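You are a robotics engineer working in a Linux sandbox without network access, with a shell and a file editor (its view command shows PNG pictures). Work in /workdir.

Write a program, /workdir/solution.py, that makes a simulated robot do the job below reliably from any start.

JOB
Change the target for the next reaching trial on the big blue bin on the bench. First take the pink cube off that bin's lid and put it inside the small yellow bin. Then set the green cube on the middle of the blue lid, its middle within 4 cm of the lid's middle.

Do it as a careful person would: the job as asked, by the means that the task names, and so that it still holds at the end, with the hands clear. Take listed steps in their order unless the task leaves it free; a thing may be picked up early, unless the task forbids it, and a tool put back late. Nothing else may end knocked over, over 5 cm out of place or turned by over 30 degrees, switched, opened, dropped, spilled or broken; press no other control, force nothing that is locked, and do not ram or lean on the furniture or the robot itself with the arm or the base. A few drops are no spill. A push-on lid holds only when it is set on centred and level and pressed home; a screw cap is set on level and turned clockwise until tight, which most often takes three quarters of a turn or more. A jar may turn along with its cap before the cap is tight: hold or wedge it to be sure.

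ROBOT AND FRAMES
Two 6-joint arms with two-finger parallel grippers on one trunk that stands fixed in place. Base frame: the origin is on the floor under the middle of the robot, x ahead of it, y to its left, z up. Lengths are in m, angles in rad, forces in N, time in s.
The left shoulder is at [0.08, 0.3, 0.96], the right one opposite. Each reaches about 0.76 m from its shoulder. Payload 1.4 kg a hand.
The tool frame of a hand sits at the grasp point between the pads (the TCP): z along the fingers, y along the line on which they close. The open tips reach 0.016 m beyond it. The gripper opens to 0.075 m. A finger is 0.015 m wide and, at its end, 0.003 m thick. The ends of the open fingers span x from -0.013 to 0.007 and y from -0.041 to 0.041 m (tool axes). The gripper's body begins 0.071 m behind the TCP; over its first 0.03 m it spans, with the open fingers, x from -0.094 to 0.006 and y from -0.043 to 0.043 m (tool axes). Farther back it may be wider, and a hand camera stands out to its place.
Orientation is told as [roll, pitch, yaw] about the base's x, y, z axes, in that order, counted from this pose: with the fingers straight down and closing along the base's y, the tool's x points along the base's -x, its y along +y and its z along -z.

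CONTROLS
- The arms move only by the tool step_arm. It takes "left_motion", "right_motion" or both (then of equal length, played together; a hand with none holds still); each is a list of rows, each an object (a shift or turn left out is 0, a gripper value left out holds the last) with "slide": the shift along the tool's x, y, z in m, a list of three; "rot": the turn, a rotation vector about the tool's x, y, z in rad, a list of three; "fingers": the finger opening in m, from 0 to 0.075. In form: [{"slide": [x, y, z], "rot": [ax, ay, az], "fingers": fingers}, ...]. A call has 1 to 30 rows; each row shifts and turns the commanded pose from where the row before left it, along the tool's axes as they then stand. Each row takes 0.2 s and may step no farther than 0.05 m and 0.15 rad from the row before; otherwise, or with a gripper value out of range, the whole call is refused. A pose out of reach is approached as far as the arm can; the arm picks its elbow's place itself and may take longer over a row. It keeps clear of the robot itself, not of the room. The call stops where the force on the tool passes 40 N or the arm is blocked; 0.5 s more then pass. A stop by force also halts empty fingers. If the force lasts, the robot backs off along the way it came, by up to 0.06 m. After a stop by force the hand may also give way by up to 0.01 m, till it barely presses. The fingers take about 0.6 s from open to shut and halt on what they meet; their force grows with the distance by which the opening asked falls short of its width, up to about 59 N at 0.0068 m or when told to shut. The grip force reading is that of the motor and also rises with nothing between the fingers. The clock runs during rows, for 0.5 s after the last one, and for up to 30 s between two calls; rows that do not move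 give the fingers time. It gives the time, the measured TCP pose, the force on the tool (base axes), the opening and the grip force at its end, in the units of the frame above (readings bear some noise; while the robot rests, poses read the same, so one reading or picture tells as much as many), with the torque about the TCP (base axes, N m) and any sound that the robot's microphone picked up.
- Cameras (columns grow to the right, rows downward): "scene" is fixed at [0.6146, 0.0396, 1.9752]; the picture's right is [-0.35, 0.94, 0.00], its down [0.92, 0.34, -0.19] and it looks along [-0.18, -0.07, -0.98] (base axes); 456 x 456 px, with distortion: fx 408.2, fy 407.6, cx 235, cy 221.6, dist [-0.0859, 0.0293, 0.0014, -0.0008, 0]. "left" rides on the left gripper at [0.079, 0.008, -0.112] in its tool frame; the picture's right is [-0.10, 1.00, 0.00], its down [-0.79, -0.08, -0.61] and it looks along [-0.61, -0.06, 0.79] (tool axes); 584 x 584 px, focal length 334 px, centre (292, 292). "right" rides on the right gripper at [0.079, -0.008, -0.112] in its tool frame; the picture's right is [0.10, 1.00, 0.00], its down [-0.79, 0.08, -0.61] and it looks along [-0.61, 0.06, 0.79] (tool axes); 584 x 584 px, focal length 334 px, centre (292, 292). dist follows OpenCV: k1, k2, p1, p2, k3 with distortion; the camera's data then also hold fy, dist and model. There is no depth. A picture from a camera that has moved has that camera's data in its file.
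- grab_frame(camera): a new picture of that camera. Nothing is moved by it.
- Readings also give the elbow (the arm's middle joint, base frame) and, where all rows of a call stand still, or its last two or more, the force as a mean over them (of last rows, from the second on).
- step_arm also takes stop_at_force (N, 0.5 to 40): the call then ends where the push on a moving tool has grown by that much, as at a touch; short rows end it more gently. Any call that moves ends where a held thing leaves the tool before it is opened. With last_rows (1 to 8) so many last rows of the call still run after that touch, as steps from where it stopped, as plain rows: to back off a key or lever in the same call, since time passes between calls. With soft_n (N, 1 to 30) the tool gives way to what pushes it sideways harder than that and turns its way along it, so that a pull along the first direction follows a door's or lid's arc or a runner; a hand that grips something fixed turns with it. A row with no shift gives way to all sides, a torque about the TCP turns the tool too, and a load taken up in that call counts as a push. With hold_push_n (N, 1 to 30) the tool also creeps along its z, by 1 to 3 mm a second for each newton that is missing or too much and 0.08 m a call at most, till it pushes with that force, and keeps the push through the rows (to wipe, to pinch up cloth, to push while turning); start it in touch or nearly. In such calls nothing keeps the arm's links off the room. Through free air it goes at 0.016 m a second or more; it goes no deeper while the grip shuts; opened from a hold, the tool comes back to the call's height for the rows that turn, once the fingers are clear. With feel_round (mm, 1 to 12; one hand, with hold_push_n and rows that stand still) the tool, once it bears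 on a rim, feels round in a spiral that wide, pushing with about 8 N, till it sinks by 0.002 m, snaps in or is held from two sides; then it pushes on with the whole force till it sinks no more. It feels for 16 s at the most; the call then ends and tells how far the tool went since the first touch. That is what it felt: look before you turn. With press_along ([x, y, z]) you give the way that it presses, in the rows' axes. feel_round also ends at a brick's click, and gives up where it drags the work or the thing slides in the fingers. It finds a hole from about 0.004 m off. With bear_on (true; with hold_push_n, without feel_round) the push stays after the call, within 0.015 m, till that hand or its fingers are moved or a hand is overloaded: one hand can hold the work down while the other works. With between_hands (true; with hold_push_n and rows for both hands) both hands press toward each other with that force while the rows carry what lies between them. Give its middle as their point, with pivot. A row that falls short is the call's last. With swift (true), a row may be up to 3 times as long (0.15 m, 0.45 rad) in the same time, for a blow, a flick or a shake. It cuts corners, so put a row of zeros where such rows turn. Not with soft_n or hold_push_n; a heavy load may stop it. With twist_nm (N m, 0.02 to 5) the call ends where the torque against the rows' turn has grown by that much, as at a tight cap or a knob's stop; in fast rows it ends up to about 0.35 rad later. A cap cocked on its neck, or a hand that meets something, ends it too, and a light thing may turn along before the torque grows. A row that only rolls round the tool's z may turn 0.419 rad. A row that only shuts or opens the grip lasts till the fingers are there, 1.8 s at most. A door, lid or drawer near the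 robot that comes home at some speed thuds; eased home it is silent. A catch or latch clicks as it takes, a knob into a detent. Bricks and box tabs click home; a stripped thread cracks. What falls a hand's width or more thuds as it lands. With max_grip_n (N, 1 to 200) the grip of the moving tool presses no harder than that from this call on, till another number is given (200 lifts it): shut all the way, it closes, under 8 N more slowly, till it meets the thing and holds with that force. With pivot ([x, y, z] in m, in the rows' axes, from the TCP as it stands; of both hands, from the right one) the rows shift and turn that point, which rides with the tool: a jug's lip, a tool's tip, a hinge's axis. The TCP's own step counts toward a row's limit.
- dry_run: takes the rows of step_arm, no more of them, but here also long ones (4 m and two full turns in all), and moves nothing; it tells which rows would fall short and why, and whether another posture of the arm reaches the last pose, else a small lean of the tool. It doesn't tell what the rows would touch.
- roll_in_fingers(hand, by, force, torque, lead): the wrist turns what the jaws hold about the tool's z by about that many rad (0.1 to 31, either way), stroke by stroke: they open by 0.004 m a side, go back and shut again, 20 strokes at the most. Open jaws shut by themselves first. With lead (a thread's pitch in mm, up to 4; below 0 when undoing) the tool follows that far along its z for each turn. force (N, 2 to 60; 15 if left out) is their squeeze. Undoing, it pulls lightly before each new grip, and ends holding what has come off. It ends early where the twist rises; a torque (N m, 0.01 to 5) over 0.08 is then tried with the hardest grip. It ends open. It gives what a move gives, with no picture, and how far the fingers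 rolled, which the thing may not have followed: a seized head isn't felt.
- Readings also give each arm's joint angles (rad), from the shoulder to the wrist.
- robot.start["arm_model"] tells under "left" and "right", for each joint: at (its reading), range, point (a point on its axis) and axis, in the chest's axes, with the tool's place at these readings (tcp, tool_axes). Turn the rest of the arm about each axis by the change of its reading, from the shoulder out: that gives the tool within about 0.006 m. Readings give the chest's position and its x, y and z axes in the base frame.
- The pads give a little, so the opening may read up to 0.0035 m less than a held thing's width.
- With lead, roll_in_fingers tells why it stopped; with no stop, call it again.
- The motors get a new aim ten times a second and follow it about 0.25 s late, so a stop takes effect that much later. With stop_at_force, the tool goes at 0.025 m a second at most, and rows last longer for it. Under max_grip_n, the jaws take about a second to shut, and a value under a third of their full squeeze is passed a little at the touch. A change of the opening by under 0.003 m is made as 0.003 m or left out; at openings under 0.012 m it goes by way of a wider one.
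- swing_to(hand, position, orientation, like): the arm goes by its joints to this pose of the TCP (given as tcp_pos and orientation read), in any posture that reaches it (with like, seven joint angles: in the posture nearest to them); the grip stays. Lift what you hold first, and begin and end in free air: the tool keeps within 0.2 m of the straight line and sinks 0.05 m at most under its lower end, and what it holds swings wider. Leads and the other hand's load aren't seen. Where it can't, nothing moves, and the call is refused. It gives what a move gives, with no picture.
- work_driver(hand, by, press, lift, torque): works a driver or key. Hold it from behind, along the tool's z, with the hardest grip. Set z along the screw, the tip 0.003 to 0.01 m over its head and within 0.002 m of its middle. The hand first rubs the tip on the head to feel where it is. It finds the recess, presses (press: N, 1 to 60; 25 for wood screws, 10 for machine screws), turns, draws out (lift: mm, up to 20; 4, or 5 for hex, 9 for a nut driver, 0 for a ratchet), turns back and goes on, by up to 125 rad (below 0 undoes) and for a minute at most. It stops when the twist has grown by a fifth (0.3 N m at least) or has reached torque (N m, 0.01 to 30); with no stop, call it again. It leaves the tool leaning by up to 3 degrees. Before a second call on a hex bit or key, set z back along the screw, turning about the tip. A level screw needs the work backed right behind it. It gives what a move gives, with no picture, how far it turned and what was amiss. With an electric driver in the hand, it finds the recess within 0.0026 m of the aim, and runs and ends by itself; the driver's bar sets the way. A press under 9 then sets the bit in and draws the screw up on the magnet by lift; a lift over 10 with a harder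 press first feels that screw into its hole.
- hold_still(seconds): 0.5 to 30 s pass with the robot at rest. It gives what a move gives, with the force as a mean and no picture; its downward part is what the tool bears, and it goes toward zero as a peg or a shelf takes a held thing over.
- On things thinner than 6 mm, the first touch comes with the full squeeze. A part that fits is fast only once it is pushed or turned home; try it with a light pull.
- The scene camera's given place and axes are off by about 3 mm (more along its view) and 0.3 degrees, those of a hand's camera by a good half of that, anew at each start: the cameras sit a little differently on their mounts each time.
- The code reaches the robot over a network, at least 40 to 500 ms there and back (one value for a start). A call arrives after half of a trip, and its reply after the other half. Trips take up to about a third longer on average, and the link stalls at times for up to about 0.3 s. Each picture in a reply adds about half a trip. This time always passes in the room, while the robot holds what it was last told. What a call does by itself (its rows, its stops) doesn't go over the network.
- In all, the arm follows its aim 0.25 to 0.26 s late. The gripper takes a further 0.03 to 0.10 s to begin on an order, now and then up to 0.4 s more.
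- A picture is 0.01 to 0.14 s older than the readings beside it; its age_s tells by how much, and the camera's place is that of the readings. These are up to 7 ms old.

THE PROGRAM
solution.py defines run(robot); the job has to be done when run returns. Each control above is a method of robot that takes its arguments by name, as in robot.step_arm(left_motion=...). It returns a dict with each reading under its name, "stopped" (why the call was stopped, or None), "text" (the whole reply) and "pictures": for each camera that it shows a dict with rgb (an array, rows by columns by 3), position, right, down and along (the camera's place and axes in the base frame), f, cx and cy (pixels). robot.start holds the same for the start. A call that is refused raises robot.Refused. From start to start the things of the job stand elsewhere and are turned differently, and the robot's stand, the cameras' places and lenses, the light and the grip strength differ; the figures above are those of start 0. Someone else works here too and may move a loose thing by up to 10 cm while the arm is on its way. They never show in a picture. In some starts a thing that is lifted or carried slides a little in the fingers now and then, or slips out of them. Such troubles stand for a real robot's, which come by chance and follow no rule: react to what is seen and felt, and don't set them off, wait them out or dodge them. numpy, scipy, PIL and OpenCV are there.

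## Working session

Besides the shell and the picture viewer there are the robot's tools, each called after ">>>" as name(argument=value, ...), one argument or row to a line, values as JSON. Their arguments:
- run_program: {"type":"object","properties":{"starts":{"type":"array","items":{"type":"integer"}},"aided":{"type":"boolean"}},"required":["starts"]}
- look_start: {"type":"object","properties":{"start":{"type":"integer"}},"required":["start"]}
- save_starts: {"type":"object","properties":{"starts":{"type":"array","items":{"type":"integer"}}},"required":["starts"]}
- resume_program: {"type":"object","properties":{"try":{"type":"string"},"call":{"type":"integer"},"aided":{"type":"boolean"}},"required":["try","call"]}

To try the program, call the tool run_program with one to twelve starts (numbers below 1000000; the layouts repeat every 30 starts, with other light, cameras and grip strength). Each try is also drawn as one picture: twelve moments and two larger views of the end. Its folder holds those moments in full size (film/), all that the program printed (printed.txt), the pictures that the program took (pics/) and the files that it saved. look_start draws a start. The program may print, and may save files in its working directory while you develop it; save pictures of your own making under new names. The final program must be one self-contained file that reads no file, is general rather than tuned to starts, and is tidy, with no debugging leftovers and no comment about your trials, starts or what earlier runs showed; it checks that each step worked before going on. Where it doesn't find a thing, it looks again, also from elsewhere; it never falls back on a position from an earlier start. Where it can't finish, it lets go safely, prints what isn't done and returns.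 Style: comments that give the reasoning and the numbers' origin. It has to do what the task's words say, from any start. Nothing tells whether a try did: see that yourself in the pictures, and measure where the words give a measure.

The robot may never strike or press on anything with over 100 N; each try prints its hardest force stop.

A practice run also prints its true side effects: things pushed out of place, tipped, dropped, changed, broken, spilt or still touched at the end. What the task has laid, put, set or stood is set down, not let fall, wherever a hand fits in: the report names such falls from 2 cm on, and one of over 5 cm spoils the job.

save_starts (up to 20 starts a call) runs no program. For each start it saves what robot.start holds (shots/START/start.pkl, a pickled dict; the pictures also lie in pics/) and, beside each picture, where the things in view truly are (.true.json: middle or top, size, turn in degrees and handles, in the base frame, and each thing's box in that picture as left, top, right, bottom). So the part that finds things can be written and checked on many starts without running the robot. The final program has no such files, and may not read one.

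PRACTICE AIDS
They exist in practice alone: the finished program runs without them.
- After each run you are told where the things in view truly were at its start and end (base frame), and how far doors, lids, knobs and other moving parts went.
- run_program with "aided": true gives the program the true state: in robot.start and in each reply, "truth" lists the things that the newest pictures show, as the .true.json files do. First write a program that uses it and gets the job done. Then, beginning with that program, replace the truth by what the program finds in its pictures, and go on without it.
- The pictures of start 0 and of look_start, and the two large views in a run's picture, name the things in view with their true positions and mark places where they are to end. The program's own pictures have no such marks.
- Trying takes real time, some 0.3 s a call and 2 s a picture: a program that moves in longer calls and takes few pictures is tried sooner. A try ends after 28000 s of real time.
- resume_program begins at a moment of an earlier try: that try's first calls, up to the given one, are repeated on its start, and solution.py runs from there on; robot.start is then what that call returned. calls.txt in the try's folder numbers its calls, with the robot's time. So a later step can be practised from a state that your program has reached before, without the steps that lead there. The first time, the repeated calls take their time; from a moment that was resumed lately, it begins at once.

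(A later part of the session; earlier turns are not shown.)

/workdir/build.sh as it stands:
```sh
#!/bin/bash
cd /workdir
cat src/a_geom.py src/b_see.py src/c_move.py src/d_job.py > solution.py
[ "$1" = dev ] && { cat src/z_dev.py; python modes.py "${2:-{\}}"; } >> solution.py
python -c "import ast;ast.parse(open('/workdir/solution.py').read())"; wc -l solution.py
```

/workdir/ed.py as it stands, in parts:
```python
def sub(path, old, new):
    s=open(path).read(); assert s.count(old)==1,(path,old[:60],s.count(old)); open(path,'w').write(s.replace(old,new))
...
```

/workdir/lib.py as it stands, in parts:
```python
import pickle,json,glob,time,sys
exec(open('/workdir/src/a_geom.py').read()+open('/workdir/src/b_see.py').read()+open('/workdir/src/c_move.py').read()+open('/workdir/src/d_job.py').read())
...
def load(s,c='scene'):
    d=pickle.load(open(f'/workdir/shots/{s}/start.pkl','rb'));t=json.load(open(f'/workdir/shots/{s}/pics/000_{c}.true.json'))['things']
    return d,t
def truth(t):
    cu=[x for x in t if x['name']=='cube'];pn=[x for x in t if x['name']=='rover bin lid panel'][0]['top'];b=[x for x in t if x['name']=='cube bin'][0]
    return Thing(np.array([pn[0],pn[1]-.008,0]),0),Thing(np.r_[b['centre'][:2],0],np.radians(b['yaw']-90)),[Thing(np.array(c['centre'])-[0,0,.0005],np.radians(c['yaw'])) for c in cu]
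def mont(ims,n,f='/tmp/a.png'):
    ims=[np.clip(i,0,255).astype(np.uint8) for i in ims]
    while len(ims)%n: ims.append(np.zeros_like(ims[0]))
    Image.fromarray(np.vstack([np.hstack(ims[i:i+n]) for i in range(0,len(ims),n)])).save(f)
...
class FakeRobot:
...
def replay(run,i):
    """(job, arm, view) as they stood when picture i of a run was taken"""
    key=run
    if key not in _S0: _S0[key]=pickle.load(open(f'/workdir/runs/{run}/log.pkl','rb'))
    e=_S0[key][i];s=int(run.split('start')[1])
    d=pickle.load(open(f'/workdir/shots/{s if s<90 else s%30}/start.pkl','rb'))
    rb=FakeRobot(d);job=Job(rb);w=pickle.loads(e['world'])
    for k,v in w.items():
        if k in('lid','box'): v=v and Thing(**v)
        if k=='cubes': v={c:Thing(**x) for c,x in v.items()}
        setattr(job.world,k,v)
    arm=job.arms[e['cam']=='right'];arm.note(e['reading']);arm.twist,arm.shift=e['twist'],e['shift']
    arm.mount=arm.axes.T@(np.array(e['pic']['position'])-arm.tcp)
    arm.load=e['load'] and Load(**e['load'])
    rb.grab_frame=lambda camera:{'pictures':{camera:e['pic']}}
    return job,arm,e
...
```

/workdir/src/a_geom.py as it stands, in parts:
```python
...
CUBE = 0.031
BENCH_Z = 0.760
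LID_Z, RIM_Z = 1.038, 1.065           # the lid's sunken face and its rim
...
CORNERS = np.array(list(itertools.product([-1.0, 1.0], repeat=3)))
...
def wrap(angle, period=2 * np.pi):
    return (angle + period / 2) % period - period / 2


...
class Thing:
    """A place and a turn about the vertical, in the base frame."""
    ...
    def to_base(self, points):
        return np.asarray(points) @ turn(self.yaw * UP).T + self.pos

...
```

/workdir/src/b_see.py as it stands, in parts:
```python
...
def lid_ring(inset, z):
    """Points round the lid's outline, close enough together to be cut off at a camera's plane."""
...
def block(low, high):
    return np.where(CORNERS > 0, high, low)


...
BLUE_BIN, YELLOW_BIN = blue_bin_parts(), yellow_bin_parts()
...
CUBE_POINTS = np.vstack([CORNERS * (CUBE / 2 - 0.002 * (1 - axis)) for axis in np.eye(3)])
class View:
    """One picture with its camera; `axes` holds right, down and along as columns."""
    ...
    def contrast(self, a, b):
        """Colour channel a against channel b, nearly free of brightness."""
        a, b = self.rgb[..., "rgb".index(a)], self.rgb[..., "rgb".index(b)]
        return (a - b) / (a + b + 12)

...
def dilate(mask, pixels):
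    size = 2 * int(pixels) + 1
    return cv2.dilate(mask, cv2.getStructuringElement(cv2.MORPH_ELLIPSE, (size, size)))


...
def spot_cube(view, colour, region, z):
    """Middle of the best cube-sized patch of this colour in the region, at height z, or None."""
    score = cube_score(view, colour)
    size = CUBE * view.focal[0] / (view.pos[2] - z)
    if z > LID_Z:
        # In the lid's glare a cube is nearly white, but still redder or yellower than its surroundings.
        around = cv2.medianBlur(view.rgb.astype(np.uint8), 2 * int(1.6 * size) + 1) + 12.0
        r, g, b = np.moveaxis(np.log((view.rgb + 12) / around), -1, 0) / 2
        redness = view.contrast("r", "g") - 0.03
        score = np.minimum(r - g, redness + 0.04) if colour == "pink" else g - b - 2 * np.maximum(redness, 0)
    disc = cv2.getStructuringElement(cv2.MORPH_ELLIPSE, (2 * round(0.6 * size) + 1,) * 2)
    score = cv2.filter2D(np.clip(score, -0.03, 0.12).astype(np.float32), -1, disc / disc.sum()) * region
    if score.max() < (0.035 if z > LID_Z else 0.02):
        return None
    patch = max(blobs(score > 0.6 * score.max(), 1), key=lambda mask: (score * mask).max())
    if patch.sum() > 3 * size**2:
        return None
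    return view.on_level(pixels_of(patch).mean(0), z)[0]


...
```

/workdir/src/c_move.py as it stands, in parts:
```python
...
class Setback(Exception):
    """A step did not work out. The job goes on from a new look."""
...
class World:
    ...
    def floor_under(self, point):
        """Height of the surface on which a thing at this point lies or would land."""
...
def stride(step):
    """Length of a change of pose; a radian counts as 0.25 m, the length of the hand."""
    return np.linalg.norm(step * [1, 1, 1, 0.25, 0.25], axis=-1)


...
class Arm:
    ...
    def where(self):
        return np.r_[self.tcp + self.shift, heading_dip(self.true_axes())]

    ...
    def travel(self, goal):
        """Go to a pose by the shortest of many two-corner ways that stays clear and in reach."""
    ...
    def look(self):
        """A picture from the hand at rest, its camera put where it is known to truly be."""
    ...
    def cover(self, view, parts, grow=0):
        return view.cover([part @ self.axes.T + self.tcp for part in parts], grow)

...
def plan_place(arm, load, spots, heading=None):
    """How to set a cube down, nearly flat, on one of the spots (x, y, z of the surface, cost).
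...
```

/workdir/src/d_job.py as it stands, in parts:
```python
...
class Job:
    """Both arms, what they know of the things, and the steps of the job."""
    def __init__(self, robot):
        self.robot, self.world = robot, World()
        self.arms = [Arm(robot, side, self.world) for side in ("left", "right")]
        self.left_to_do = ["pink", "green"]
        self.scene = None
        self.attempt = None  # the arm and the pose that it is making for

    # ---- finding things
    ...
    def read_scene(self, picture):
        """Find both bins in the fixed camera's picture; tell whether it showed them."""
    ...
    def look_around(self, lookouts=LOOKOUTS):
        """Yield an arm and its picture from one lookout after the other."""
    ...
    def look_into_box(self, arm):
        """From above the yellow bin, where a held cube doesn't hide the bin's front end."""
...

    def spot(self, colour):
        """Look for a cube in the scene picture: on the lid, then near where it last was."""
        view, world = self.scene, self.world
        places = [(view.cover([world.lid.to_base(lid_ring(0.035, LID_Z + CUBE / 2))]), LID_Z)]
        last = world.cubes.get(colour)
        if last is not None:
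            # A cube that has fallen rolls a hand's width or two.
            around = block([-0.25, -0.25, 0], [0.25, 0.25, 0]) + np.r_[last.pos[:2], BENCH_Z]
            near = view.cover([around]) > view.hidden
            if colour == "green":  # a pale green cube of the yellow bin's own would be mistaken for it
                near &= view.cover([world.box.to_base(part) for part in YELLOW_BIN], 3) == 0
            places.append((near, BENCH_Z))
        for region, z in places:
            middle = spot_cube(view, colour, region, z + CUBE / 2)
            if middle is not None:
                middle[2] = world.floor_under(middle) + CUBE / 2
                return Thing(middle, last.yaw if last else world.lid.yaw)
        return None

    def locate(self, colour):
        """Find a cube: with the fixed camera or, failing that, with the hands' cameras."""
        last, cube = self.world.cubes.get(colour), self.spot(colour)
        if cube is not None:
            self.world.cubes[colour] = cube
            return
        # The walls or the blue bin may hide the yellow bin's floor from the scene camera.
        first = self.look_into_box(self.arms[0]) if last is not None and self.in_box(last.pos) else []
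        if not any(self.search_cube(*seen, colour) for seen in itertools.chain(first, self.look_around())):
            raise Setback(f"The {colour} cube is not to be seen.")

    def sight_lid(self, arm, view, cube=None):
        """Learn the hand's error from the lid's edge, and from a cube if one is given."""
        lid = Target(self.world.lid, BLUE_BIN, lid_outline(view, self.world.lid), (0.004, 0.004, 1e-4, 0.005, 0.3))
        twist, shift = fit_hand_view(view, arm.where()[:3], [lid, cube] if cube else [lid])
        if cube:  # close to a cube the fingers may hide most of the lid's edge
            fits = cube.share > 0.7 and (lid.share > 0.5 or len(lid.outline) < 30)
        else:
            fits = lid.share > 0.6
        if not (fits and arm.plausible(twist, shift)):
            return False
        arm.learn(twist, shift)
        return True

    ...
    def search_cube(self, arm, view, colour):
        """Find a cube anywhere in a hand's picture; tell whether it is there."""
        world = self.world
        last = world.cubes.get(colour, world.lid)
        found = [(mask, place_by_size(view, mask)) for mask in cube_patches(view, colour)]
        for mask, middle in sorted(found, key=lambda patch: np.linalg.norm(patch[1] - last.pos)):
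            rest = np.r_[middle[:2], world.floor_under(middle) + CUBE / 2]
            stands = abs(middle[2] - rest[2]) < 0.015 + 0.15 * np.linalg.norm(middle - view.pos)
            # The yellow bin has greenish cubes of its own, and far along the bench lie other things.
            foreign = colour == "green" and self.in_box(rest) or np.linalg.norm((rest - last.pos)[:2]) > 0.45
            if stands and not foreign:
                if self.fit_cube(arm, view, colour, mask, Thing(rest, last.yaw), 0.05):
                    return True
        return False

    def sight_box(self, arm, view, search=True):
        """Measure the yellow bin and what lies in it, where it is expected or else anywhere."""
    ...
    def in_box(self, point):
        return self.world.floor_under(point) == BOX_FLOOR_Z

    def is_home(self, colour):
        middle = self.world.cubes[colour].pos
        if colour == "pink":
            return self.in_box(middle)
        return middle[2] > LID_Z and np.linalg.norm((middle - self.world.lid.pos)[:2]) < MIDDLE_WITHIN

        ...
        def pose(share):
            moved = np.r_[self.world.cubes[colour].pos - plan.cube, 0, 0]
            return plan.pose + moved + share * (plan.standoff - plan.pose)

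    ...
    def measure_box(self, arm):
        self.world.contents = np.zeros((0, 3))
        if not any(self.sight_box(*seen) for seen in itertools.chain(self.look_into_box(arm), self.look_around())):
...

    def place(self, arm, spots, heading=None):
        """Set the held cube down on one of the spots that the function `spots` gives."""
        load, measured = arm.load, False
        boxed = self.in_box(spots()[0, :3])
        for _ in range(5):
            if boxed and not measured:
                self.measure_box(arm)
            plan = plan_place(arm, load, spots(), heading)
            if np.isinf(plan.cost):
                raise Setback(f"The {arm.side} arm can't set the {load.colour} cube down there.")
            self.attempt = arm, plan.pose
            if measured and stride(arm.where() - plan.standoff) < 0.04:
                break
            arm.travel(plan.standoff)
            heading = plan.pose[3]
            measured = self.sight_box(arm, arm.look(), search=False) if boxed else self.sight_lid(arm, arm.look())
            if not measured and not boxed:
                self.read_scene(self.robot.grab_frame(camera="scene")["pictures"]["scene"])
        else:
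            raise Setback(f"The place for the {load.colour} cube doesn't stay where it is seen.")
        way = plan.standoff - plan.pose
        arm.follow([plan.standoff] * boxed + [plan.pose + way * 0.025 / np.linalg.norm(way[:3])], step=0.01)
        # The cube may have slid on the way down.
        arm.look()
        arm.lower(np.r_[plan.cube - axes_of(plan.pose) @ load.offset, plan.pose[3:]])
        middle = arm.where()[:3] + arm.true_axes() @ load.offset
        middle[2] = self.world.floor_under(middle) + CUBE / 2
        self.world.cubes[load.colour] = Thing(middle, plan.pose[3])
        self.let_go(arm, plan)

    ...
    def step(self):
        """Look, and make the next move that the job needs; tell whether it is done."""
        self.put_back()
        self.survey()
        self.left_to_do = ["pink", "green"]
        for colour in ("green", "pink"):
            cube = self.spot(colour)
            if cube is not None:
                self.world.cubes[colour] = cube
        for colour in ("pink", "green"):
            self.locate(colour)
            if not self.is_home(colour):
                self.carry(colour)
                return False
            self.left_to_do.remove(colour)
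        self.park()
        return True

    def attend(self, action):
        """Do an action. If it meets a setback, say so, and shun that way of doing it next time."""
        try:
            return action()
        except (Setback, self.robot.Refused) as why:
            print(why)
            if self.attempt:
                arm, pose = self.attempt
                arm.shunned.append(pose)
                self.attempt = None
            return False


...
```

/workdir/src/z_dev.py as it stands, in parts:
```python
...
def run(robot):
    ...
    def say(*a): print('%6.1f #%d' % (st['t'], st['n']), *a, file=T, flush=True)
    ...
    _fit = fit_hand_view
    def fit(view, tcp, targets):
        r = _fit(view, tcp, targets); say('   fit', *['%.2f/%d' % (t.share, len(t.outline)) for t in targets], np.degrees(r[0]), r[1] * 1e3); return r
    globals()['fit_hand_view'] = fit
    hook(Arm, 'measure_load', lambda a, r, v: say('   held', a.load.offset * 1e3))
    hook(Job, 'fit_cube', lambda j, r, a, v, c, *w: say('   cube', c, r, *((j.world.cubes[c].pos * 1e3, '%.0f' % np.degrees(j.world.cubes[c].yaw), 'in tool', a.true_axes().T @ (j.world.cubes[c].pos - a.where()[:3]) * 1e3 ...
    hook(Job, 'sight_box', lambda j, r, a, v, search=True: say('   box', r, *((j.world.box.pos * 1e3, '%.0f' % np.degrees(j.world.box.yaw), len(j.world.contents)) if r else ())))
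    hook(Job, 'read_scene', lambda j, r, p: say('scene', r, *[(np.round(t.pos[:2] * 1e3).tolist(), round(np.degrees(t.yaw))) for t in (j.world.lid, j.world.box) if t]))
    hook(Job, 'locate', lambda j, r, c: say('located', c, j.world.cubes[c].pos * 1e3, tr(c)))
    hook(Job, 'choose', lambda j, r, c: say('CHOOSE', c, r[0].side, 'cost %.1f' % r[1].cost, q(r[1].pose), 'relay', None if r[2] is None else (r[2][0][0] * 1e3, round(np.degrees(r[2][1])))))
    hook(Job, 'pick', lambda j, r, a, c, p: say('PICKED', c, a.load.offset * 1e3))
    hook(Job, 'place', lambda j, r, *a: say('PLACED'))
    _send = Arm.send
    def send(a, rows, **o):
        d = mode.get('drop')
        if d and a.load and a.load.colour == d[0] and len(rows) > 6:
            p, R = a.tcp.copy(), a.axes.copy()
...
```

>>> save_starts(
  starts=[1120,1121,1122,1123,1124,1125,1126,1127,1128,1129,1130,1131,1132,1133,1134,1135,1136,1137,1138,1139],
)

```text
shots/1120: start.pkl, pics/000_scene.true.json, pics/000_right.true.json, pics/000_left.true.json
shots/1121: start.pkl, pics/000_scene.true.json, pics/000_right.true.json, pics/000_left.true.json
shots/1122: start.pkl, pics/000_scene.true.json, pics/000_right.true.json, pics/000_left.true.json
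shots/1123: start.pkl, pics/000_scene.true.json, pics/000_right.true.json, pics/000_left.true.json
shots/1124: start.pkl, pics/000_scene.true.json, pics/000_right.true.json, pics/000_left.true.json
shots/1125: start.pkl, pics/000_scene.true.json, pics/000_right.true.json, pics/000_left.true.json
shots/1126: start.pkl, pics/000_scene.true.json, pics/000_right.true.json, pics/000_left.true.json
shots/1127: start.pkl, pics/000_scene.true.json, pics/000_right.true.json, pics/000_left.true.json
shots/1128: start.pkl, pics/000_scene.true.json, pics/000_right.true.json, pics/000_left.true.json
shots/1129: start.pkl, pics/000_scene.true.json, pics/000_right.true.json, pics/000_left.true.json
shots/1130: start.pkl, pics/000_scene.true.json, pics/000_right.true.json, pics/000_left.true.json
shots/1131: start.pkl, pics/000_scene.true.json, pics/000_right.true.json, pics/000_left.true.json
shots/1132: start.pkl, pics/000_scene.true.json, pics/000_right.true.json, pics/000_left.true.json
shots/1133: start.pkl, pics/000_scene.true.json, pics/000_right.true.json, pics/000_left.true.json
shots/1134: start.pkl, pics/000_scene.true.json, pics/000_right.true.json, pics/000_left.true.json
shots/1135: start.pkl, pics/000_scene.true.json, pics/000_right.true.json, pics/000_left.true.json
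shots/1136: start.pkl, pics/000_scene.true.json, pics/000_right.true.json, pics/000_left.true.json
shots/1137: start.pkl, pics/000_scene.true.json, pics/000_right.true.json, pics/000_left.true.json
shots/1138: start.pkl, pics/000_scene.true.json, pics/000_right.true.json, pics/000_left.true.json
shots/1139: start.pkl, pics/000_scene.true.json, pics/000_right.true.json, pics/000_left.true.json
```

>>> save_starts(
  starts=[1140,1141,1142,1143,1144,1145,1146,1147,1148,1149,1150,1151,1152,1153,1154,1155,1156,1157,1158,1159],
)

```text
shots/1140: start.pkl, pics/000_scene.true.json, pics/000_right.true.json, pics/000_left.true.json
shots/1141: start.pkl, pics/000_scene.true.json, pics/000_right.true.json, pics/000_left.true.json
shots/1142: start.pkl, pics/000_scene.true.json, pics/000_right.true.json, pics/000_left.true.json
shots/1143: start.pkl, pics/000_scene.true.json, pics/000_right.true.json, pics/000_left.true.json
shots/1144: start.pkl, pics/000_scene.true.json, pics/000_right.true.json, pics/000_left.true.json
shots/1145: start.pkl, pics/000_scene.true.json, pics/000_right.true.json, pics/000_left.true.json
shots/1146: start.pkl, pics/000_scene.true.json, pics/000_right.true.json, pics/000_left.true.json
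shots/1147: start.pkl, pics/000_scene.true.json, pics/000_right.true.json, pics/000_left.true.json
shots/1148: start.pkl, pics/000_scene.true.json, pics/000_right.true.json, pics/000_left.true.json
shots/1149: start.pkl, pics/000_scene.true.json, pics/000_right.true.json, pics/000_left.true.json
shots/1150: start.pkl, pics/000_scene.true.json, pics/000_right.true.json, pics/000_left.true.json
shots/1151: start.pkl, pics/000_scene.true.json, pics/000_right.true.json, pics/000_left.true.json
shots/1152: start.pkl, pics/000_scene.true.json, pics/000_right.true.json, pics/000_left.true.json
shots/1153: start.pkl, pics/000_scene.true.json, pics/000_right.true.json, pics/000_left.true.json
shots/1154: start.pkl, pics/000_scene.true.json, pics/000_right.true.json, pics/000_left.true.json
shots/1155: start.pkl, pics/000_scene.true.json, pics/000_right.true.json, pics/000_left.true.json
shots/1156: start.pkl, pics/000_scene.true.json, pics/000_right.true.json, pics/000_left.true.json
shots/1157: start.pkl, pics/000_scene.true.json, pics/000_right.true.json, pics/000_left.true.json
shots/1158: start.pkl, pics/000_scene.true.json, pics/000_right.true.json, pics/000_left.true.json
shots/1159: start.pkl, pics/000_scene.true.json, pics/000_right.true.json, pics/000_left.true.json
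```

```bash
cd /workdir; sed -i 's|shots/{s if s<90 else s%30}/start.pkl|shots/{s if os.path.exists(f"/workdir/shots/{s}") else s%30}/start.pkl|; s|^import pickle,json|import os,pickle,json|' lib.py
cat > t59.py <<'E'
# scene perception over all shots; caches lid/box
from lib import *
import multiprocessing as mp
def one(s):
    d,t=load(s);T,Bx,C=truth(t);job=Job(FakeRobot(d));w=job.world
    ok=job.read_scene(d['pictures']['scene'])
    top=sorted([c for c in C if c.pos[2]>1],key=lambda c:-c.pos[1])
    tr=dict(pink=T.pos+[-.06,.17,0],green=T.pos+[-.09,-.05,0])
    r=dict(s=s,lid=None if w.lid is None else np.r_[(w.lid.pos-T.pos)[:2]*1e3,np.degrees(wrap(w.lid.yaw,np.pi))],
      box=None if w.box is None else np.r_[(w.box.pos-Bx.pos)[:2]*1e3,np.degrees(wrap(w.box.yaw-Bx.yaw,np.pi))])
    for c in ('pink','green'):
        x=job.spot(c) if w.lid else None
        r[c]=None if x is None else (x.pos-tr[c])[:2]*1e3
    return r
if __name__=='__main__':
    S=sorted(int(x) for x in os.listdir('shots') if x.isdigit())
    R=mp.Pool(2).map(one,S);pickle.dump(R,open('/tmp/t59.pkl','wb'))
    for k in ('lid','box','pink','green'):
        e=np.array([np.linalg.norm(r[k][:2]) for r in R if r[k] is not None])
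        print(k,len(R),'none',[r['s'] for r in R if r[k] is None],'pct',np.percentile(e,[50,90,99]),'bad',[(r['s'],r[k].round().tolist()) for r in R if r[k] is not None and (np.linalg.norm(r[k][:2])>(15 if k!='box' else 20) or len(r[k])>2 and abs(r[k][2])>4)])
E
time OMP_NUM_THREADS=1 python t59.py
```

```text
lid 253 none [] pct [ 4.9  9.  14.9] bad [(14, [-15.0, -9.0, 0.0]), (60, [15.0, -6.0, 0.0]), (1022, [10.0, -13.0, 0.0])]
box 253 none [7, 1003, 1027, 1118, 1144, 1147, 1151] pct [ 5.7 10.1 17.9] bad [(1114, [1.0, -25.0, 7.0])]
pink 253 none [] pct [ 4.3  8.3 11.5] bad [(14, [-14.0, -5.0])]
green 253 none [1132] pct [ 4.6  8.7 12.8] bad [(14, [-14.0, -6.0]), (678906, [21.0, 216.0])]
real	1m18.220s
user	2m17.702s
sys	0m4.127s
```

```bash
cd /workdir; cat > t60.py <<'E'
from lib import *
import multiprocessing as mp
R={r['s']:r for r in pickle.load(open('/tmp/t59.pkl','rb'))}
def scores(view,colour,veto):
    z=LID_Z+CUBE/2
    size = CUBE * view.focal[0] / (view.pos[2] - z)
    disc = cv2.getStructuringElement(cv2.MORPH_ELLIPSE, (2 * round(0.6 * size) + 1,) * 2)
    around = cv2.medianBlur(view.rgb.astype(np.uint8), 2 * int(1.6 * size) + 1) + 12.0
    r, g, b = np.moveaxis(np.log((view.rgb + 12) / around), -1, 0) / 2
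    redness = view.contrast("r", "g") - 0.03
    if colour=='pink': score=np.minimum(r - g, redness + 0.04)
    else: score=g-b-2*np.maximum(cv2.dilate(redness,disc) if veto else redness,0)
    return cv2.filter2D(np.clip(score, -0.03, 0.12).astype(np.float32), -1, disc / disc.sum())
def one(s):
    d,t=load(s);T,Bx,C=truth(t);v=View(d['pictures']['scene']);e=R[s]['lid']/1e3*[1,1,0];lid=Thing(T.pos+e,0.)
    reg=v.cover([lid.to_base(lid_ring(0.035, LID_Z + CUBE / 2))])>0
    o=[s]
    for c,off,veto in (('pink',[-.06,.17,1.054],0),('green',[-.09,-.05,1.054],0),('green',[-.09,-.05,1.054],1)):
        sc=scores(v,c,veto);m=v.cover([lid.pos+off+CORNERS*.025])>0
        o+=[sc[m].max(),sc[reg&~m].max()]
    return o
if __name__=='__main__':
    A=np.array(mp.Pool(2).map(one,sorted(R)));np.set_printoptions(precision=3)
    for i,n in ((1,'pink'),(3,'green'),(5,'green veto')):
        k=np.argsort(A[:,i])[:8];print(n,'true low',[(int(a),round(float(b),3)) for a,b in A[k][:,[0,i]]])
        k=np.argsort(-A[:,i+1])[:8];print(n,'false high',[(int(a),round(float(b),3)) for a,b in A[k][:,[0,i+1]]])
E
OMP_NUM_THREADS=1 python t60.py
cat > t61.py <<'E'
from lib import *
ims=[]
for s in (7, 1003, 1027, 1118, 1144, 1147, 1151,1114,1132):
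    im=load(s)[0]['pictures']['scene']['rgb'].copy();im=cv2.resize(im,(400,400),interpolation=cv2.INTER_AREA);cv2.putText(im,str(s),(5,20),0,.6,(255,255,255),2);ims.append(im)
mont(ims,3)
E
python t61.py
```

```text
pink true low [(1113, 0.039), (1017, 0.041), (1064, 0.045), (1001, 0.051), (1116, 0.052), (1090, 0.052), (46, 0.052), (678906, 0.053)]
pink false high [(1073, 0.03), (1037, 0.028), (17, 0.027), (1034, 0.026), (1081, 0.025), (1046, 0.025), (1107, 0.024), (1018, 0.024)]
green true low [(678906, 0.006), (1132, 0.03), (1014, 0.038), (1008, 0.04), (1090, 0.045), (1059, 0.045), (1074, 0.047), (1105, 0.051)]
green false high [(89, 0.04), (1017, 0.039), (1054, 0.039), (24, 0.038), (678906, 0.038), (76, 0.038), (1099, 0.037), (1159, 0.037)]
green veto true low [(678906, 0.006), (1074, 0.02), (1132, 0.026), (1073, 0.037), (1014, 0.038), (1008, 0.04), (21, 0.042), (1090, 0.045)]
green veto false high [(89, 0.04), (1054, 0.039), (24, 0.038), (1099, 0.037), (76, 0.037), (1159, 0.037), (86, 0.036), (1017, 0.034)]
```

View /tmp/a.png

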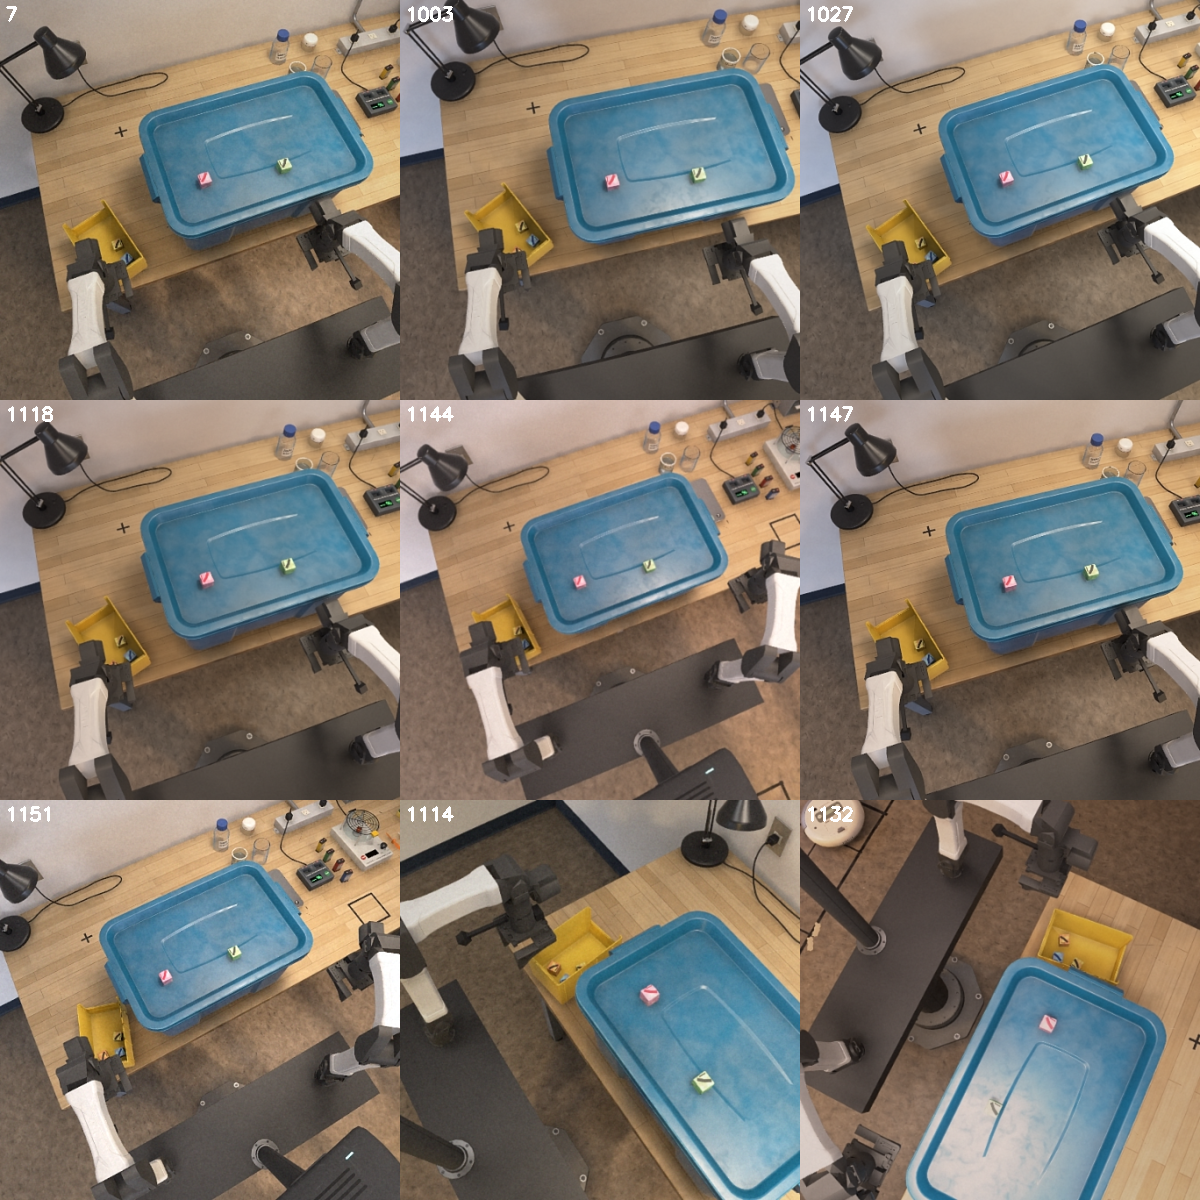

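```bash
cd /workdir; cp -r src src_v3; cat ed.py; python - <<'E'
from ed import *
sub(B,'''    if score.max() < (0.035 if z > LID_Z else 0.02):
''','''    # The mottled glare itself scores up to 0.04, a cube mostly twice that.
    if score.max() < (0.045 if z > LID_Z else 0.02):
''')
s=open(D).read()
a=s.index('    def spot(self, colour):');b=s.index('    def sight_lid(')
s=s[:a]+'''    def spot(self, colour):
        """Look for a cube in the scene picture, on the lid and then near where it last was."""
        view, world = self.scene, self.world
        on_lid = view.cover([world.lid.to_base(lid_ring(0.035, LID_Z + CUBE / 2))])
        if colour == "green" and "pink" in world.cubes:  # in glare, the pink cube's top looks pale green
            on_lid &= view.cover([world.cubes["pink"].to_base(CUBE_POINTS)], 3) == 0
        places = [(on_lid, LID_Z)]
        last = world.cubes.get(colour)
        if last is not None:
            # A cube that has fallen rolls a hand's width or two.
            around = block([-0.25, -0.25, 0], [0.25, 0.25, 0]) + np.r_[last.pos[:2], BENCH_Z]
            near = view.cover([around]) > view.hidden
            if colour == "green":  # a pale green cube of the yellow bin's own would be mistaken for it
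                near &= view.cover([world.box.to_base(part) for part in YELLOW_BIN], 3) == 0
            places.append((near, BENCH_Z))
        for region, z in places:
            middle = spot_cube(view, colour, region, z + CUBE / 2)
            if middle is not None:
                middle[2] = world.floor_under(middle) + CUBE / 2
                world.cubes[colour] = Thing(middle, last.yaw if last else world.lid.yaw)
                return True
        return False

    def search(self, colour):
        """Look for a cube with the hands' cameras, first in the yellow bin if it last was there."""
        last = self.world.cubes.get(colour)
        first = self.look_into_box(self.arms[0]) if last is not None and self.in_box(last.pos) else []
        return any(self.search_cube(*seen, colour) for seen in itertools.chain(first, self.look_around()))

    def locate(self, colour):
        """Find a cube; tell whether it was found.

        Glare or a wall may hide it from the fixed camera. Glare may also mislead that camera, so
        once two steps have gone wrong the hands look first.
        """
        finders = (self.spot, self.search) if self.setbacks < 2 else (self.search, self.spot)
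        return any(find(colour) for find in finders)

'''+s[b:]
open(D,'w').write(s)
sub(D,'''            foreign = colour == "green" and self.in_box(rest) or np.linalg.norm((rest - last.pos)[:2]) > 0.45
''','''            foreign = colour == "green" if self.in_box(rest) else np.linalg.norm((rest - last.pos)[:2]) > 0.45
''')
sub(D,'''        self.scene = None
''','''        self.scene = None
        self.setbacks = 0
''')
sub(D,'''            print(why)
''','''            print(why)
            self.setbacks += 1
''')
sub(D,'''        for colour in ("green", "pink"):
            cube = self.spot(colour)
            if cube is not None:
                self.world.cubes[colour] = cube
        for colour in ("pink", "green"):
            self.locate(colour)
            if not self.is_home(colour):
''','''        # Both are looked for at once, so that the hand keeps clear of the one while it moves the other.
        found = {colour: self.locate(colour) for colour in self.left_to_do}
        for colour in found:
            if not found[colour]:
                raise Setback(f"The {colour} cube is not to be seen.")
            if not self.is_home(colour):
''')
s=open(D).read()
a=s.index('        load, measured = arm.load, False');b=s.index('        way = plan.standoff - plan.pose')
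s=s[:a]+'''        load, boxed = arm.load, self.in_box(spots()[0, :3])
        sights = 0  # pictures in a row that have shown the place where it was expected
        for _ in range(6):
            if boxed and not sights:
                self.measure_box(arm)
            plan = plan_place(arm, load, spots(), heading)
            if np.isinf(plan.cost):
                raise Setback(f"The {arm.side} arm can't set the {load.colour} cube down there.")
            self.attempt, heading = (arm, plan.pose), plan.pose[3]
            if sights and stride(arm.where() - plan.standoff) < 0.04:
                break
            arm.travel(plan.standoff)
            if sights == 2:  # more pictures wouldn't decide between two equally good spots
                break
            seen = self.sight_box(arm, arm.look(), search=False) if boxed else self.sight_lid(arm, arm.look())
            sights = sights + 1 if seen else 0
            if not seen and not boxed:
                self.read_scene(self.robot.grab_frame(camera="scene")["pictures"]["scene"])
        else:
            raise Setback(f"The place for the {load.colour} cube is not where it was seen.")
'''+s[b:]
open(D,'w').write(s)
sub(Z,'''say('located', c, j.world.cubes[c].pos * 1e3, tr(c)))''','''say('located', c, r, r and j.world.cubes[c].pos * 1e3, tr(c)))''')
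E
sed -i 's/x=job.spot(c) if w.lid else None/x=w.cubes[c] if w.lid and job.spot(c) else None/' t59.py; OMP_NUM_THREADS=1 python t59.py; ./build.sh dev
```

```text
def sub(path, old, new):
    s=open(path).read(); assert s.count(old)==1,(path,old[:60],s.count(old)); open(path,'w').write(s.replace(old,new))
def between(path, a, b, new):
    s=open(path).read(); assert s.count(a)==1,(a,s.count(a)); i=s.index(a); j=s.index(b,i) if b else len(s); open(path,'w').write(s[:i]+new+s[j:])
A,B,C,D,Z=['src/%s.py'%n for n in ('a_geom','b_see','c_move','d_job','z_dev')]
lid 253 none [] pct [ 4.9  9.  14.9] bad [(14, [-15.0, -9.0, 0.0]), (60, [15.0, -6.0, 0.0]), (1022, [10.0, -13.0, 0.0])]
box 253 none [7, 1003, 1027, 1118, 1144, 1147, 1151] pct [ 5.7 10.1 17.9] bad [(1114, [1.0, -25.0, 7.0])]
pink 253 none [1017, 1113] pct [ 4.2  8.3 11.5] bad [(14, [-14.0, -5.0])]
green 253 none [1008, 1014, 1059, 1090, 1132, 678906] pct [ 4.5  8.4 12.7] bad [(14, [-14.0, -6.0])]
1499 solution.py
```

>>> run_program(
  starts=[678906,1132,1014,1008,1059,1090,1017,1113,1114,1022,789017,1074],
)

```text
start 678906: the program ran to its end; ended at 201 s after 75 calls; force stops 0; side effects: none; picture: runs/028_start678906/film.png
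truly, at the start (base frame, m): cube middle [0.6, -0.03, 1.054], turned 0.0 degrees; cube bin middle [0.602, 0.239, 0.822], turned 87.0 degrees; cube middle [0.57, -0.25, 1.054], turned 0.0 degrees; rover bin lid panel top [0.66, -0.192, 1.035], turned 0.0 degrees; cube middle [0.544, 0.272, 0.779], turned -162.0 degrees; cube middle [0.54, 0.212, 0.779], turned -173.0 degrees; cube middle [0.6, 0.209, 0.779], turned 165.0 degrees; rover bin middle [0.66, -0.2, 0.91], turned 0.0 degrees; rover bin lid middle [0.66, -0.2, 1.049], turned 0.0 degrees
truly, at the end (base frame, m): cube middle [0.662, 0.238, 0.779], turned -15.0 degrees; cube bin middle [0.602, 0.239, 0.822], turned 87.0 degrees; cube middle [0.656, -0.195, 1.05], turned 20.0 degrees; rover bin lid panel top [0.66, -0.192, 1.035], turned 0.0 degrees
Done: the pink cube is in the yellow bin and the green one on the middle of the lid.

start 1132: the program ran to its end; ended at 185 s after 77 calls; force stops 0; side effects: none; picture: runs/028_start1132/film.png
truly, at the start (base frame, m): cube middle [0.5, -0.03, 1.054], turned 0.0 degrees; cube bin middle [0.512, 0.243, 0.822], turned 95.0 degrees; cube middle [0.47, -0.25, 1.054], turned 0.0 degrees; rover bin lid panel top [0.56, -0.192, 1.035], turned 0.0 degrees; cube middle [0.449, 0.267, 0.779], turned -154.0 degrees; cube middle [0.455, 0.207, 0.779], turned -165.0 degrees; cube middle [0.515, 0.213, 0.779], turned 173.0 degrees; rover bin lid middle [0.56, -0.2, 1.049], turned 0.0 degrees; rover bin middle [0.56, -0.2, 0.91], turned 0.0 degrees
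truly, at the end (base frame, m): cube middle [0.578, 0.247, 0.779], turned 96.0 degrees; cube bin middle [0.512, 0.243, 0.822], turned 95.0 degrees; cube middle [0.556, -0.206, 1.05], turned 25.0 degrees; rover bin lid panel top [0.56, -0.192, 1.035], turned 0.0 degrees; rover bin lid middle [0.56, -0.2, 1.049], turned 0.0 degrees; cube middle [0.449, 0.267, 0.779], turned -154.0 degrees; rover bin middle [0.56, -0.2, 0.91], turned 0.0 degrees
Done: the pink cube is in the yellow bin and the green one on the middle of the lid.

start 1014: the program ran to its end; ended at 202 s after 79 calls; force stops 0; side effects: none; picture: runs/028_start1014/film.png
truly, at the start (base frame, m): cube middle [0.55, -0.03, 1.054], turned 0.0 degrees; cube bin middle [0.525, 0.341, 0.822], turned 125.0 degrees; cube middle [0.52, -0.25, 1.054], turned 0.0 degrees; rover bin lid panel top [0.61, -0.192, 1.035], turned 0.0 degrees; cube middle [0.459, 0.332, 0.779], turned -124.0 degrees; cube middle [0.493, 0.282, 0.779], turned -135.0 degrees; cube middle [0.542, 0.316, 0.779], turned -157.0 degrees
truly, at the end (base frame, m): cube middle [0.576, 0.376, 0.779], turned 130.0 degrees; cube bin middle [0.525, 0.341, 0.822], turned 125.0 degrees; cube middle [0.609, -0.201, 1.05], turned 9.0 degrees; rover bin lid panel top [0.61, -0.192, 1.035], turned 0.0 degrees; cube middle [0.459, 0.332, 0.779], turned -124.0 degrees; rover bin lid middle [0.61, -0.2, 1.049], turned 0.0 degrees; cube middle [0.493, 0.282, 0.779], turned -135.0 degrees
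Done: the pink cube is in the yellow bin and the green one on the middle of the lid.

start 1008: the program ran to its end; ended at 201 s after 83 calls; force stops 0; side effects: none; picture: runs/028_start1008/film.png
truly, at the start (base frame, m): cube middle [0.55, -0.08, 1.054], turned 0.0 degrees; cube bin middle [0.537, 0.251, 0.822], turned 102.0 degrees; cube middle [0.52, -0.3, 1.054], turned 0.0 degrees; rover bin lid panel top [0.61, -0.242, 1.035], turned 0.0 degrees; cube middle [0.472, 0.268, 0.779], turned -147.0 degrees; cube middle [0.484, 0.209, 0.779], turned -158.0 degrees; cube middle [0.543, 0.222, 0.779], turned 180.0 degrees; rover bin lid middle [0.61, -0.25, 1.049], turned 0.0 degrees; rover bin middle [0.61, -0.25, 0.91], turned 0.0 degrees
truly, at the end (base frame, m): cube middle [0.599, 0.265, 0.779], turned 105.0 degrees; cube bin middle [0.537, 0.251, 0.822], turned 102.0 degrees; cube middle [0.61, -0.251, 1.05], turned 15.0 degrees; rover bin lid panel top [0.61, -0.242, 1.035], turned 0.0 degrees; rover bin lid middle [0.61, -0.25, 1.049], turned 0.0 degrees; cube middle [0.472, 0.268, 0.779], turned -147.0 degrees; rover bin middle [0.61, -0.25, 0.91], turned 0.0 degrees
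Done: the pink cube is in the yellow bin and the green one on the middle of the lid.

start 1059: the program ran to its end; ended at 202 s after 76 calls; force stops 0; side effects: none; picture: runs/028_start1059/film.png
truly, at the start (base frame, m): cube middle [0.55, -0.08, 1.054], turned 0.0 degrees; cube bin middle [0.545, 0.331, 0.822], turned 109.0 degrees; cube middle [0.52, -0.3, 1.054], turned 0.0 degrees; rover bin lid panel top [0.61, -0.242, 1.035], turned 0.0 degrees; cube middle [0.478, 0.339, 0.779], turned -140.0 degrees; cube middle [0.498, 0.283, 0.779], turned -151.0 degrees; cube middle [0.555, 0.303, 0.779], turned -173.0 degrees; rover bin lid middle [0.61, -0.25, 1.049], turned 0.0 degrees
truly, at the end (base frame, m): cube middle [0.603, 0.353, 0.779], turned 101.0 degrees; cube bin middle [0.545, 0.331, 0.822], turned 109.0 degrees; cube middle [0.602, -0.255, 1.05], turned 15.0 degrees; rover bin lid panel top [0.61, -0.242, 1.035], turned 0.0 degrees; rover bin lid middle [0.61, -0.25, 1.049], turned 0.0 degrees; cube middle [0.478, 0.339, 0.779], turned -140.0 degrees; cube middle [0.498, 0.283, 0.779], turned -151.0 degrees
Done: the pink cube is in the yellow bin and the green one on the middle of the lid.

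start 1090: the program ran to its end; ended at 167 s after 69 calls; force stops 0; side effects: none; picture: runs/028_start1090/film.png
truly, at the start (base frame, m): cube middle [0.55, -0.03, 1.054], turned 0.0 degrees; cube bin middle [0.54, 0.352, 0.822], turned 101.0 degrees; cube middle [0.52, -0.25, 1.054], turned 0.0 degrees; rover bin lid panel top [0.61, -0.192, 1.035], turned 0.0 degrees; cube middle [0.487, 0.311, 0.779], turned -159.0 degrees; cube middle [0.475, 0.369, 0.779], turned -148.0 degrees; cube middle [0.546, 0.323, 0.779], turned 179.0 degrees
truly, at the end (base frame, m): cube middle [0.604, 0.368, 0.779], turned 94.0 degrees; cube bin middle [0.54, 0.352, 0.822], turned 102.0 degrees; cube middle [0.607, -0.208, 1.05], turned 20.0 degrees; rover bin lid panel top [0.61, -0.192, 1.035], turned 0.0 degrees; cube middle [0.475, 0.369, 0.779], turned -147.0 degrees; rover bin lid middle [0.61, -0.2, 1.049], turned 0.0 degrees; cube middle [0.487, 0.311, 0.779], turned -158.0 degrees
Done: the pink cube is in the yellow bin and the green one on the middle of the lid.

start 1017: the program ran to its end; ended at 284 s after 89 calls; force stops 0; side effects: none; picture: runs/028_start1017/film.png
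truly, at the start (base frame, m): cube middle [0.6, -0.03, 1.054], turned 0.0 degrees; cube bin middle [0.601, 0.285, 0.822], turned 110.0 degrees; cube middle [0.57, -0.25, 1.054], turned 0.0 degrees; rover bin lid panel top [0.66, -0.192, 1.035], turned 0.0 degrees; cube middle [0.534, 0.293, 0.779], turned -139.0 degrees; cube middle [0.555, 0.237, 0.779], turned -150.0 degrees; cube middle [0.611, 0.257, 0.779], turned -172.0 degrees; rover bin middle [0.66, -0.2, 0.91], turned 0.0 degrees; rover bin lid middle [0.66, -0.2, 1.049], turned 0.0 degrees
truly, at the end (base frame, m): cube middle [0.664, 0.295, 0.779], turned 5.0 degrees; cube bin middle [0.601, 0.285, 0.822], turned 110.0 degrees; cube middle [0.654, -0.202, 1.05], turned 20.0 degrees; rover bin lid panel top [0.66, -0.192, 1.035], turned 0.0 degrees
No arm reaches the pink cube.
No arm reaches the pink cube.
Done: the pink cube is in the yellow bin and the green one on the middle of the lid.

start 1113: the program ran to its end; ended at 230 s after 84 calls; force stops 0; side effects: none; picture: runs/028_start1113/film.png
truly, at the start (base frame, m): cube middle [0.55, -0.03, 1.054], turned 0.0 degrees; cube bin middle [0.548, 0.303, 0.822], turned 112.0 degrees; cube middle [0.52, -0.25, 1.054], turned 0.0 degrees; rover bin lid panel top [0.61, -0.192, 1.035], turned 0.0 degrees; cube middle [0.481, 0.309, 0.779], turned -137.0 degrees; cube middle [0.503, 0.253, 0.779], turned -148.0 degrees; cube middle [0.559, 0.275, 0.779], turned -170.0 degrees
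truly, at the end (base frame, m): cube middle [0.608, 0.326, 0.779], turned -165.0 degrees; cube bin middle [0.548, 0.303, 0.822], turned 112.0 degrees; cube middle [0.612, -0.203, 1.05], turned 19.0 degrees; rover bin lid panel top [0.61, -0.192, 1.035], turned 0.0 degrees; cube middle [0.481, 0.309, 0.779], turned -137.0 degrees; rover bin lid middle [0.61, -0.2, 1.049], turned 0.0 degrees
The left arm can't set the pink cube down there.
Done: the pink cube is in the yellow bin and the green one on the middle of the lid.

start 1114: the program ran to its end; ended at 100 s after 42 calls; force stops 0; side effects: none; picture: runs/028_start1114/film.png
truly, at the start (base frame, m): cube middle [0.5, 0.02, 1.054], turned 0.0 degrees; cube bin middle [0.485, 0.331, 0.822], turned 98.0 degrees; cube middle [0.47, -0.2, 1.054], turned 0.0 degrees; rover bin lid panel top [0.56, -0.142, 1.035], turned 0.0 degrees; cube middle [0.43, 0.293, 0.779], turned -162.0 degrees; cube middle [0.421, 0.352, 0.779], turned -151.0 degrees; cube middle [0.489, 0.301, 0.779], turned 176.0 degrees; rover bin lid middle [0.56, -0.15, 1.049], turned 0.0 degrees
truly, at the end (base frame, m): cube middle [0.542, 0.34, 0.779], turned -1.0 degrees; cube bin middle [0.485, 0.331, 0.822], turned 98.0 degrees; cube middle [0.556, -0.157, 1.05], turned 15.0 degrees; rover bin lid panel top [0.56, -0.142, 1.035], turned 0.0 degrees; cube middle [0.421, 0.352, 0.779], turned -151.0 degrees; cube middle [0.43, 0.293, 0.779], turned -162.0 degrees; rover bin lid middle [0.56, -0.15, 1.049], turned 0.0 degrees; cube middle [0.489, 0.301, 0.779], turned 176.0 degrees
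Done: the pink cube is in the yellow bin and the green one on the middle of the lid.

start 1022: the program ran to its end; ended at 184 s after 68 calls; force stops 0; side effects: none; picture: runs/028_start1022/film.png
truly, at the start (base frame, m): cube middle [0.5, -0.08, 1.054], turned 0.0 degrees; cube bin middle [0.481, 0.26, 0.822], turned 113.0 degrees; cube middle [0.47, -0.3, 1.054], turned 0.0 degrees; rover bin lid panel top [0.56, -0.242, 1.035], turned 0.0 degrees; cube middle [0.414, 0.264, 0.779], turned -136.0 degrees; cube middle [0.438, 0.209, 0.779], turned -147.0 degrees; cube middle [0.493, 0.232, 0.779], turned -169.0 degrees; rover bin lid middle [0.56, -0.25, 1.049], turned 0.0 degrees; rover bin middle [0.56, -0.25, 0.91], turned 0.0 degrees
truly, at the end (base frame, m): cube middle [0.538, 0.282, 0.779], turned 115.0 degrees; cube bin middle [0.481, 0.26, 0.822], turned 113.0 degrees; cube middle [0.564, -0.253, 1.05], turned 0.0 degrees; rover bin lid panel top [0.56, -0.242, 1.035], turned 0.0 degrees; rover bin lid middle [0.56, -0.25, 1.049], turned 0.0 degrees; rover bin middle [0.56, -0.25, 0.91], turned 0.0 degrees; cube middle [0.414, 0.264, 0.779], turned -136.0 degrees; cube middle [0.438, 0.209, 0.779], turned -147.0 degrees
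Done: the pink cube is in the yellow bin and the green one on the middle of the lid.

start 789017: the program ran to its end; ended at 156 s after 66 calls; force stops 0; side effects: none; picture: runs/028_start789017/film.png
truly, at the start (base frame, m): cube middle [0.55, -0.08, 1.054], turned 0.0 degrees; cube bin middle [0.543, 0.289, 0.822], turned 80.0 degrees; cube middle [0.52, -0.3, 1.054], turned 0.0 degrees; rover bin lid panel top [0.61, -0.242, 1.035], turned 0.0 degrees; cube middle [0.479, 0.27, 0.779], turned -180.0 degrees; cube middle [0.489, 0.329, 0.779], turned -169.0 degrees; cube middle [0.538, 0.259, 0.779], turned 158.0 degrees; rover bin lid middle [0.61, -0.25, 1.049], turned 0.0 degrees
truly, at the end (base frame, m): cube middle [0.604, 0.28, 0.779], turned 71.0 degrees; cube bin middle [0.543, 0.289, 0.822], turned 80.0 degrees; cube middle [0.61, -0.256, 1.05], turned 5.0 degrees; rover bin lid panel top [0.61, -0.242, 1.035], turned 0.0 degrees; rover bin lid middle [0.61, -0.25, 1.049], turned 0.0 degrees; cube middle [0.489, 0.329, 0.779], turned -169.0 degrees; cube middle [0.479, 0.27, 0.779], turned -180.0 degrees; rover bin middle [0.61, -0.25, 0.91], turned 0.0 degrees
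Done: the pink cube is in the yellow bin and the green one on the middle of the lid.

start 1074: the program ran to its end; ended at 152 s after 61 calls; force stops 0; side effects: none; picture: runs/028_start1074/film.png
truly, at the start (base frame, m): cube middle [0.55, -0.03, 1.054], turned 0.0 degrees; cube bin middle [0.525, 0.341, 0.822], turned 125.0 degrees; cube middle [0.52, -0.25, 1.054], turned 0.0 degrees; rover bin lid panel top [0.61, -0.192, 1.035], turned 0.0 degrees; cube middle [0.459, 0.332, 0.779], turned -124.0 degrees; cube middle [0.493, 0.282, 0.779], turned -135.0 degrees; cube middle [0.542, 0.316, 0.779], turned -157.0 degrees
truly, at the end (base frame, m): cube middle [0.575, 0.377, 0.779], turned 119.0 degrees; cube bin middle [0.525, 0.341, 0.822], turned 125.0 degrees; cube middle [0.606, -0.207, 1.05], turned 19.0 degrees; rover bin lid panel top [0.61, -0.192, 1.035], turned 0.0 degrees; cube middle [0.459, 0.332, 0.779], turned -124.0 degrees; rover bin lid middle [0.61, -0.2, 1.049], turned 0.0 degrees; cube middle [0.493, 0.282, 0.779], turned -135.0 degrees
Done: the pink cube is in the yellow bin and the green one on the middle of the lid.
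```

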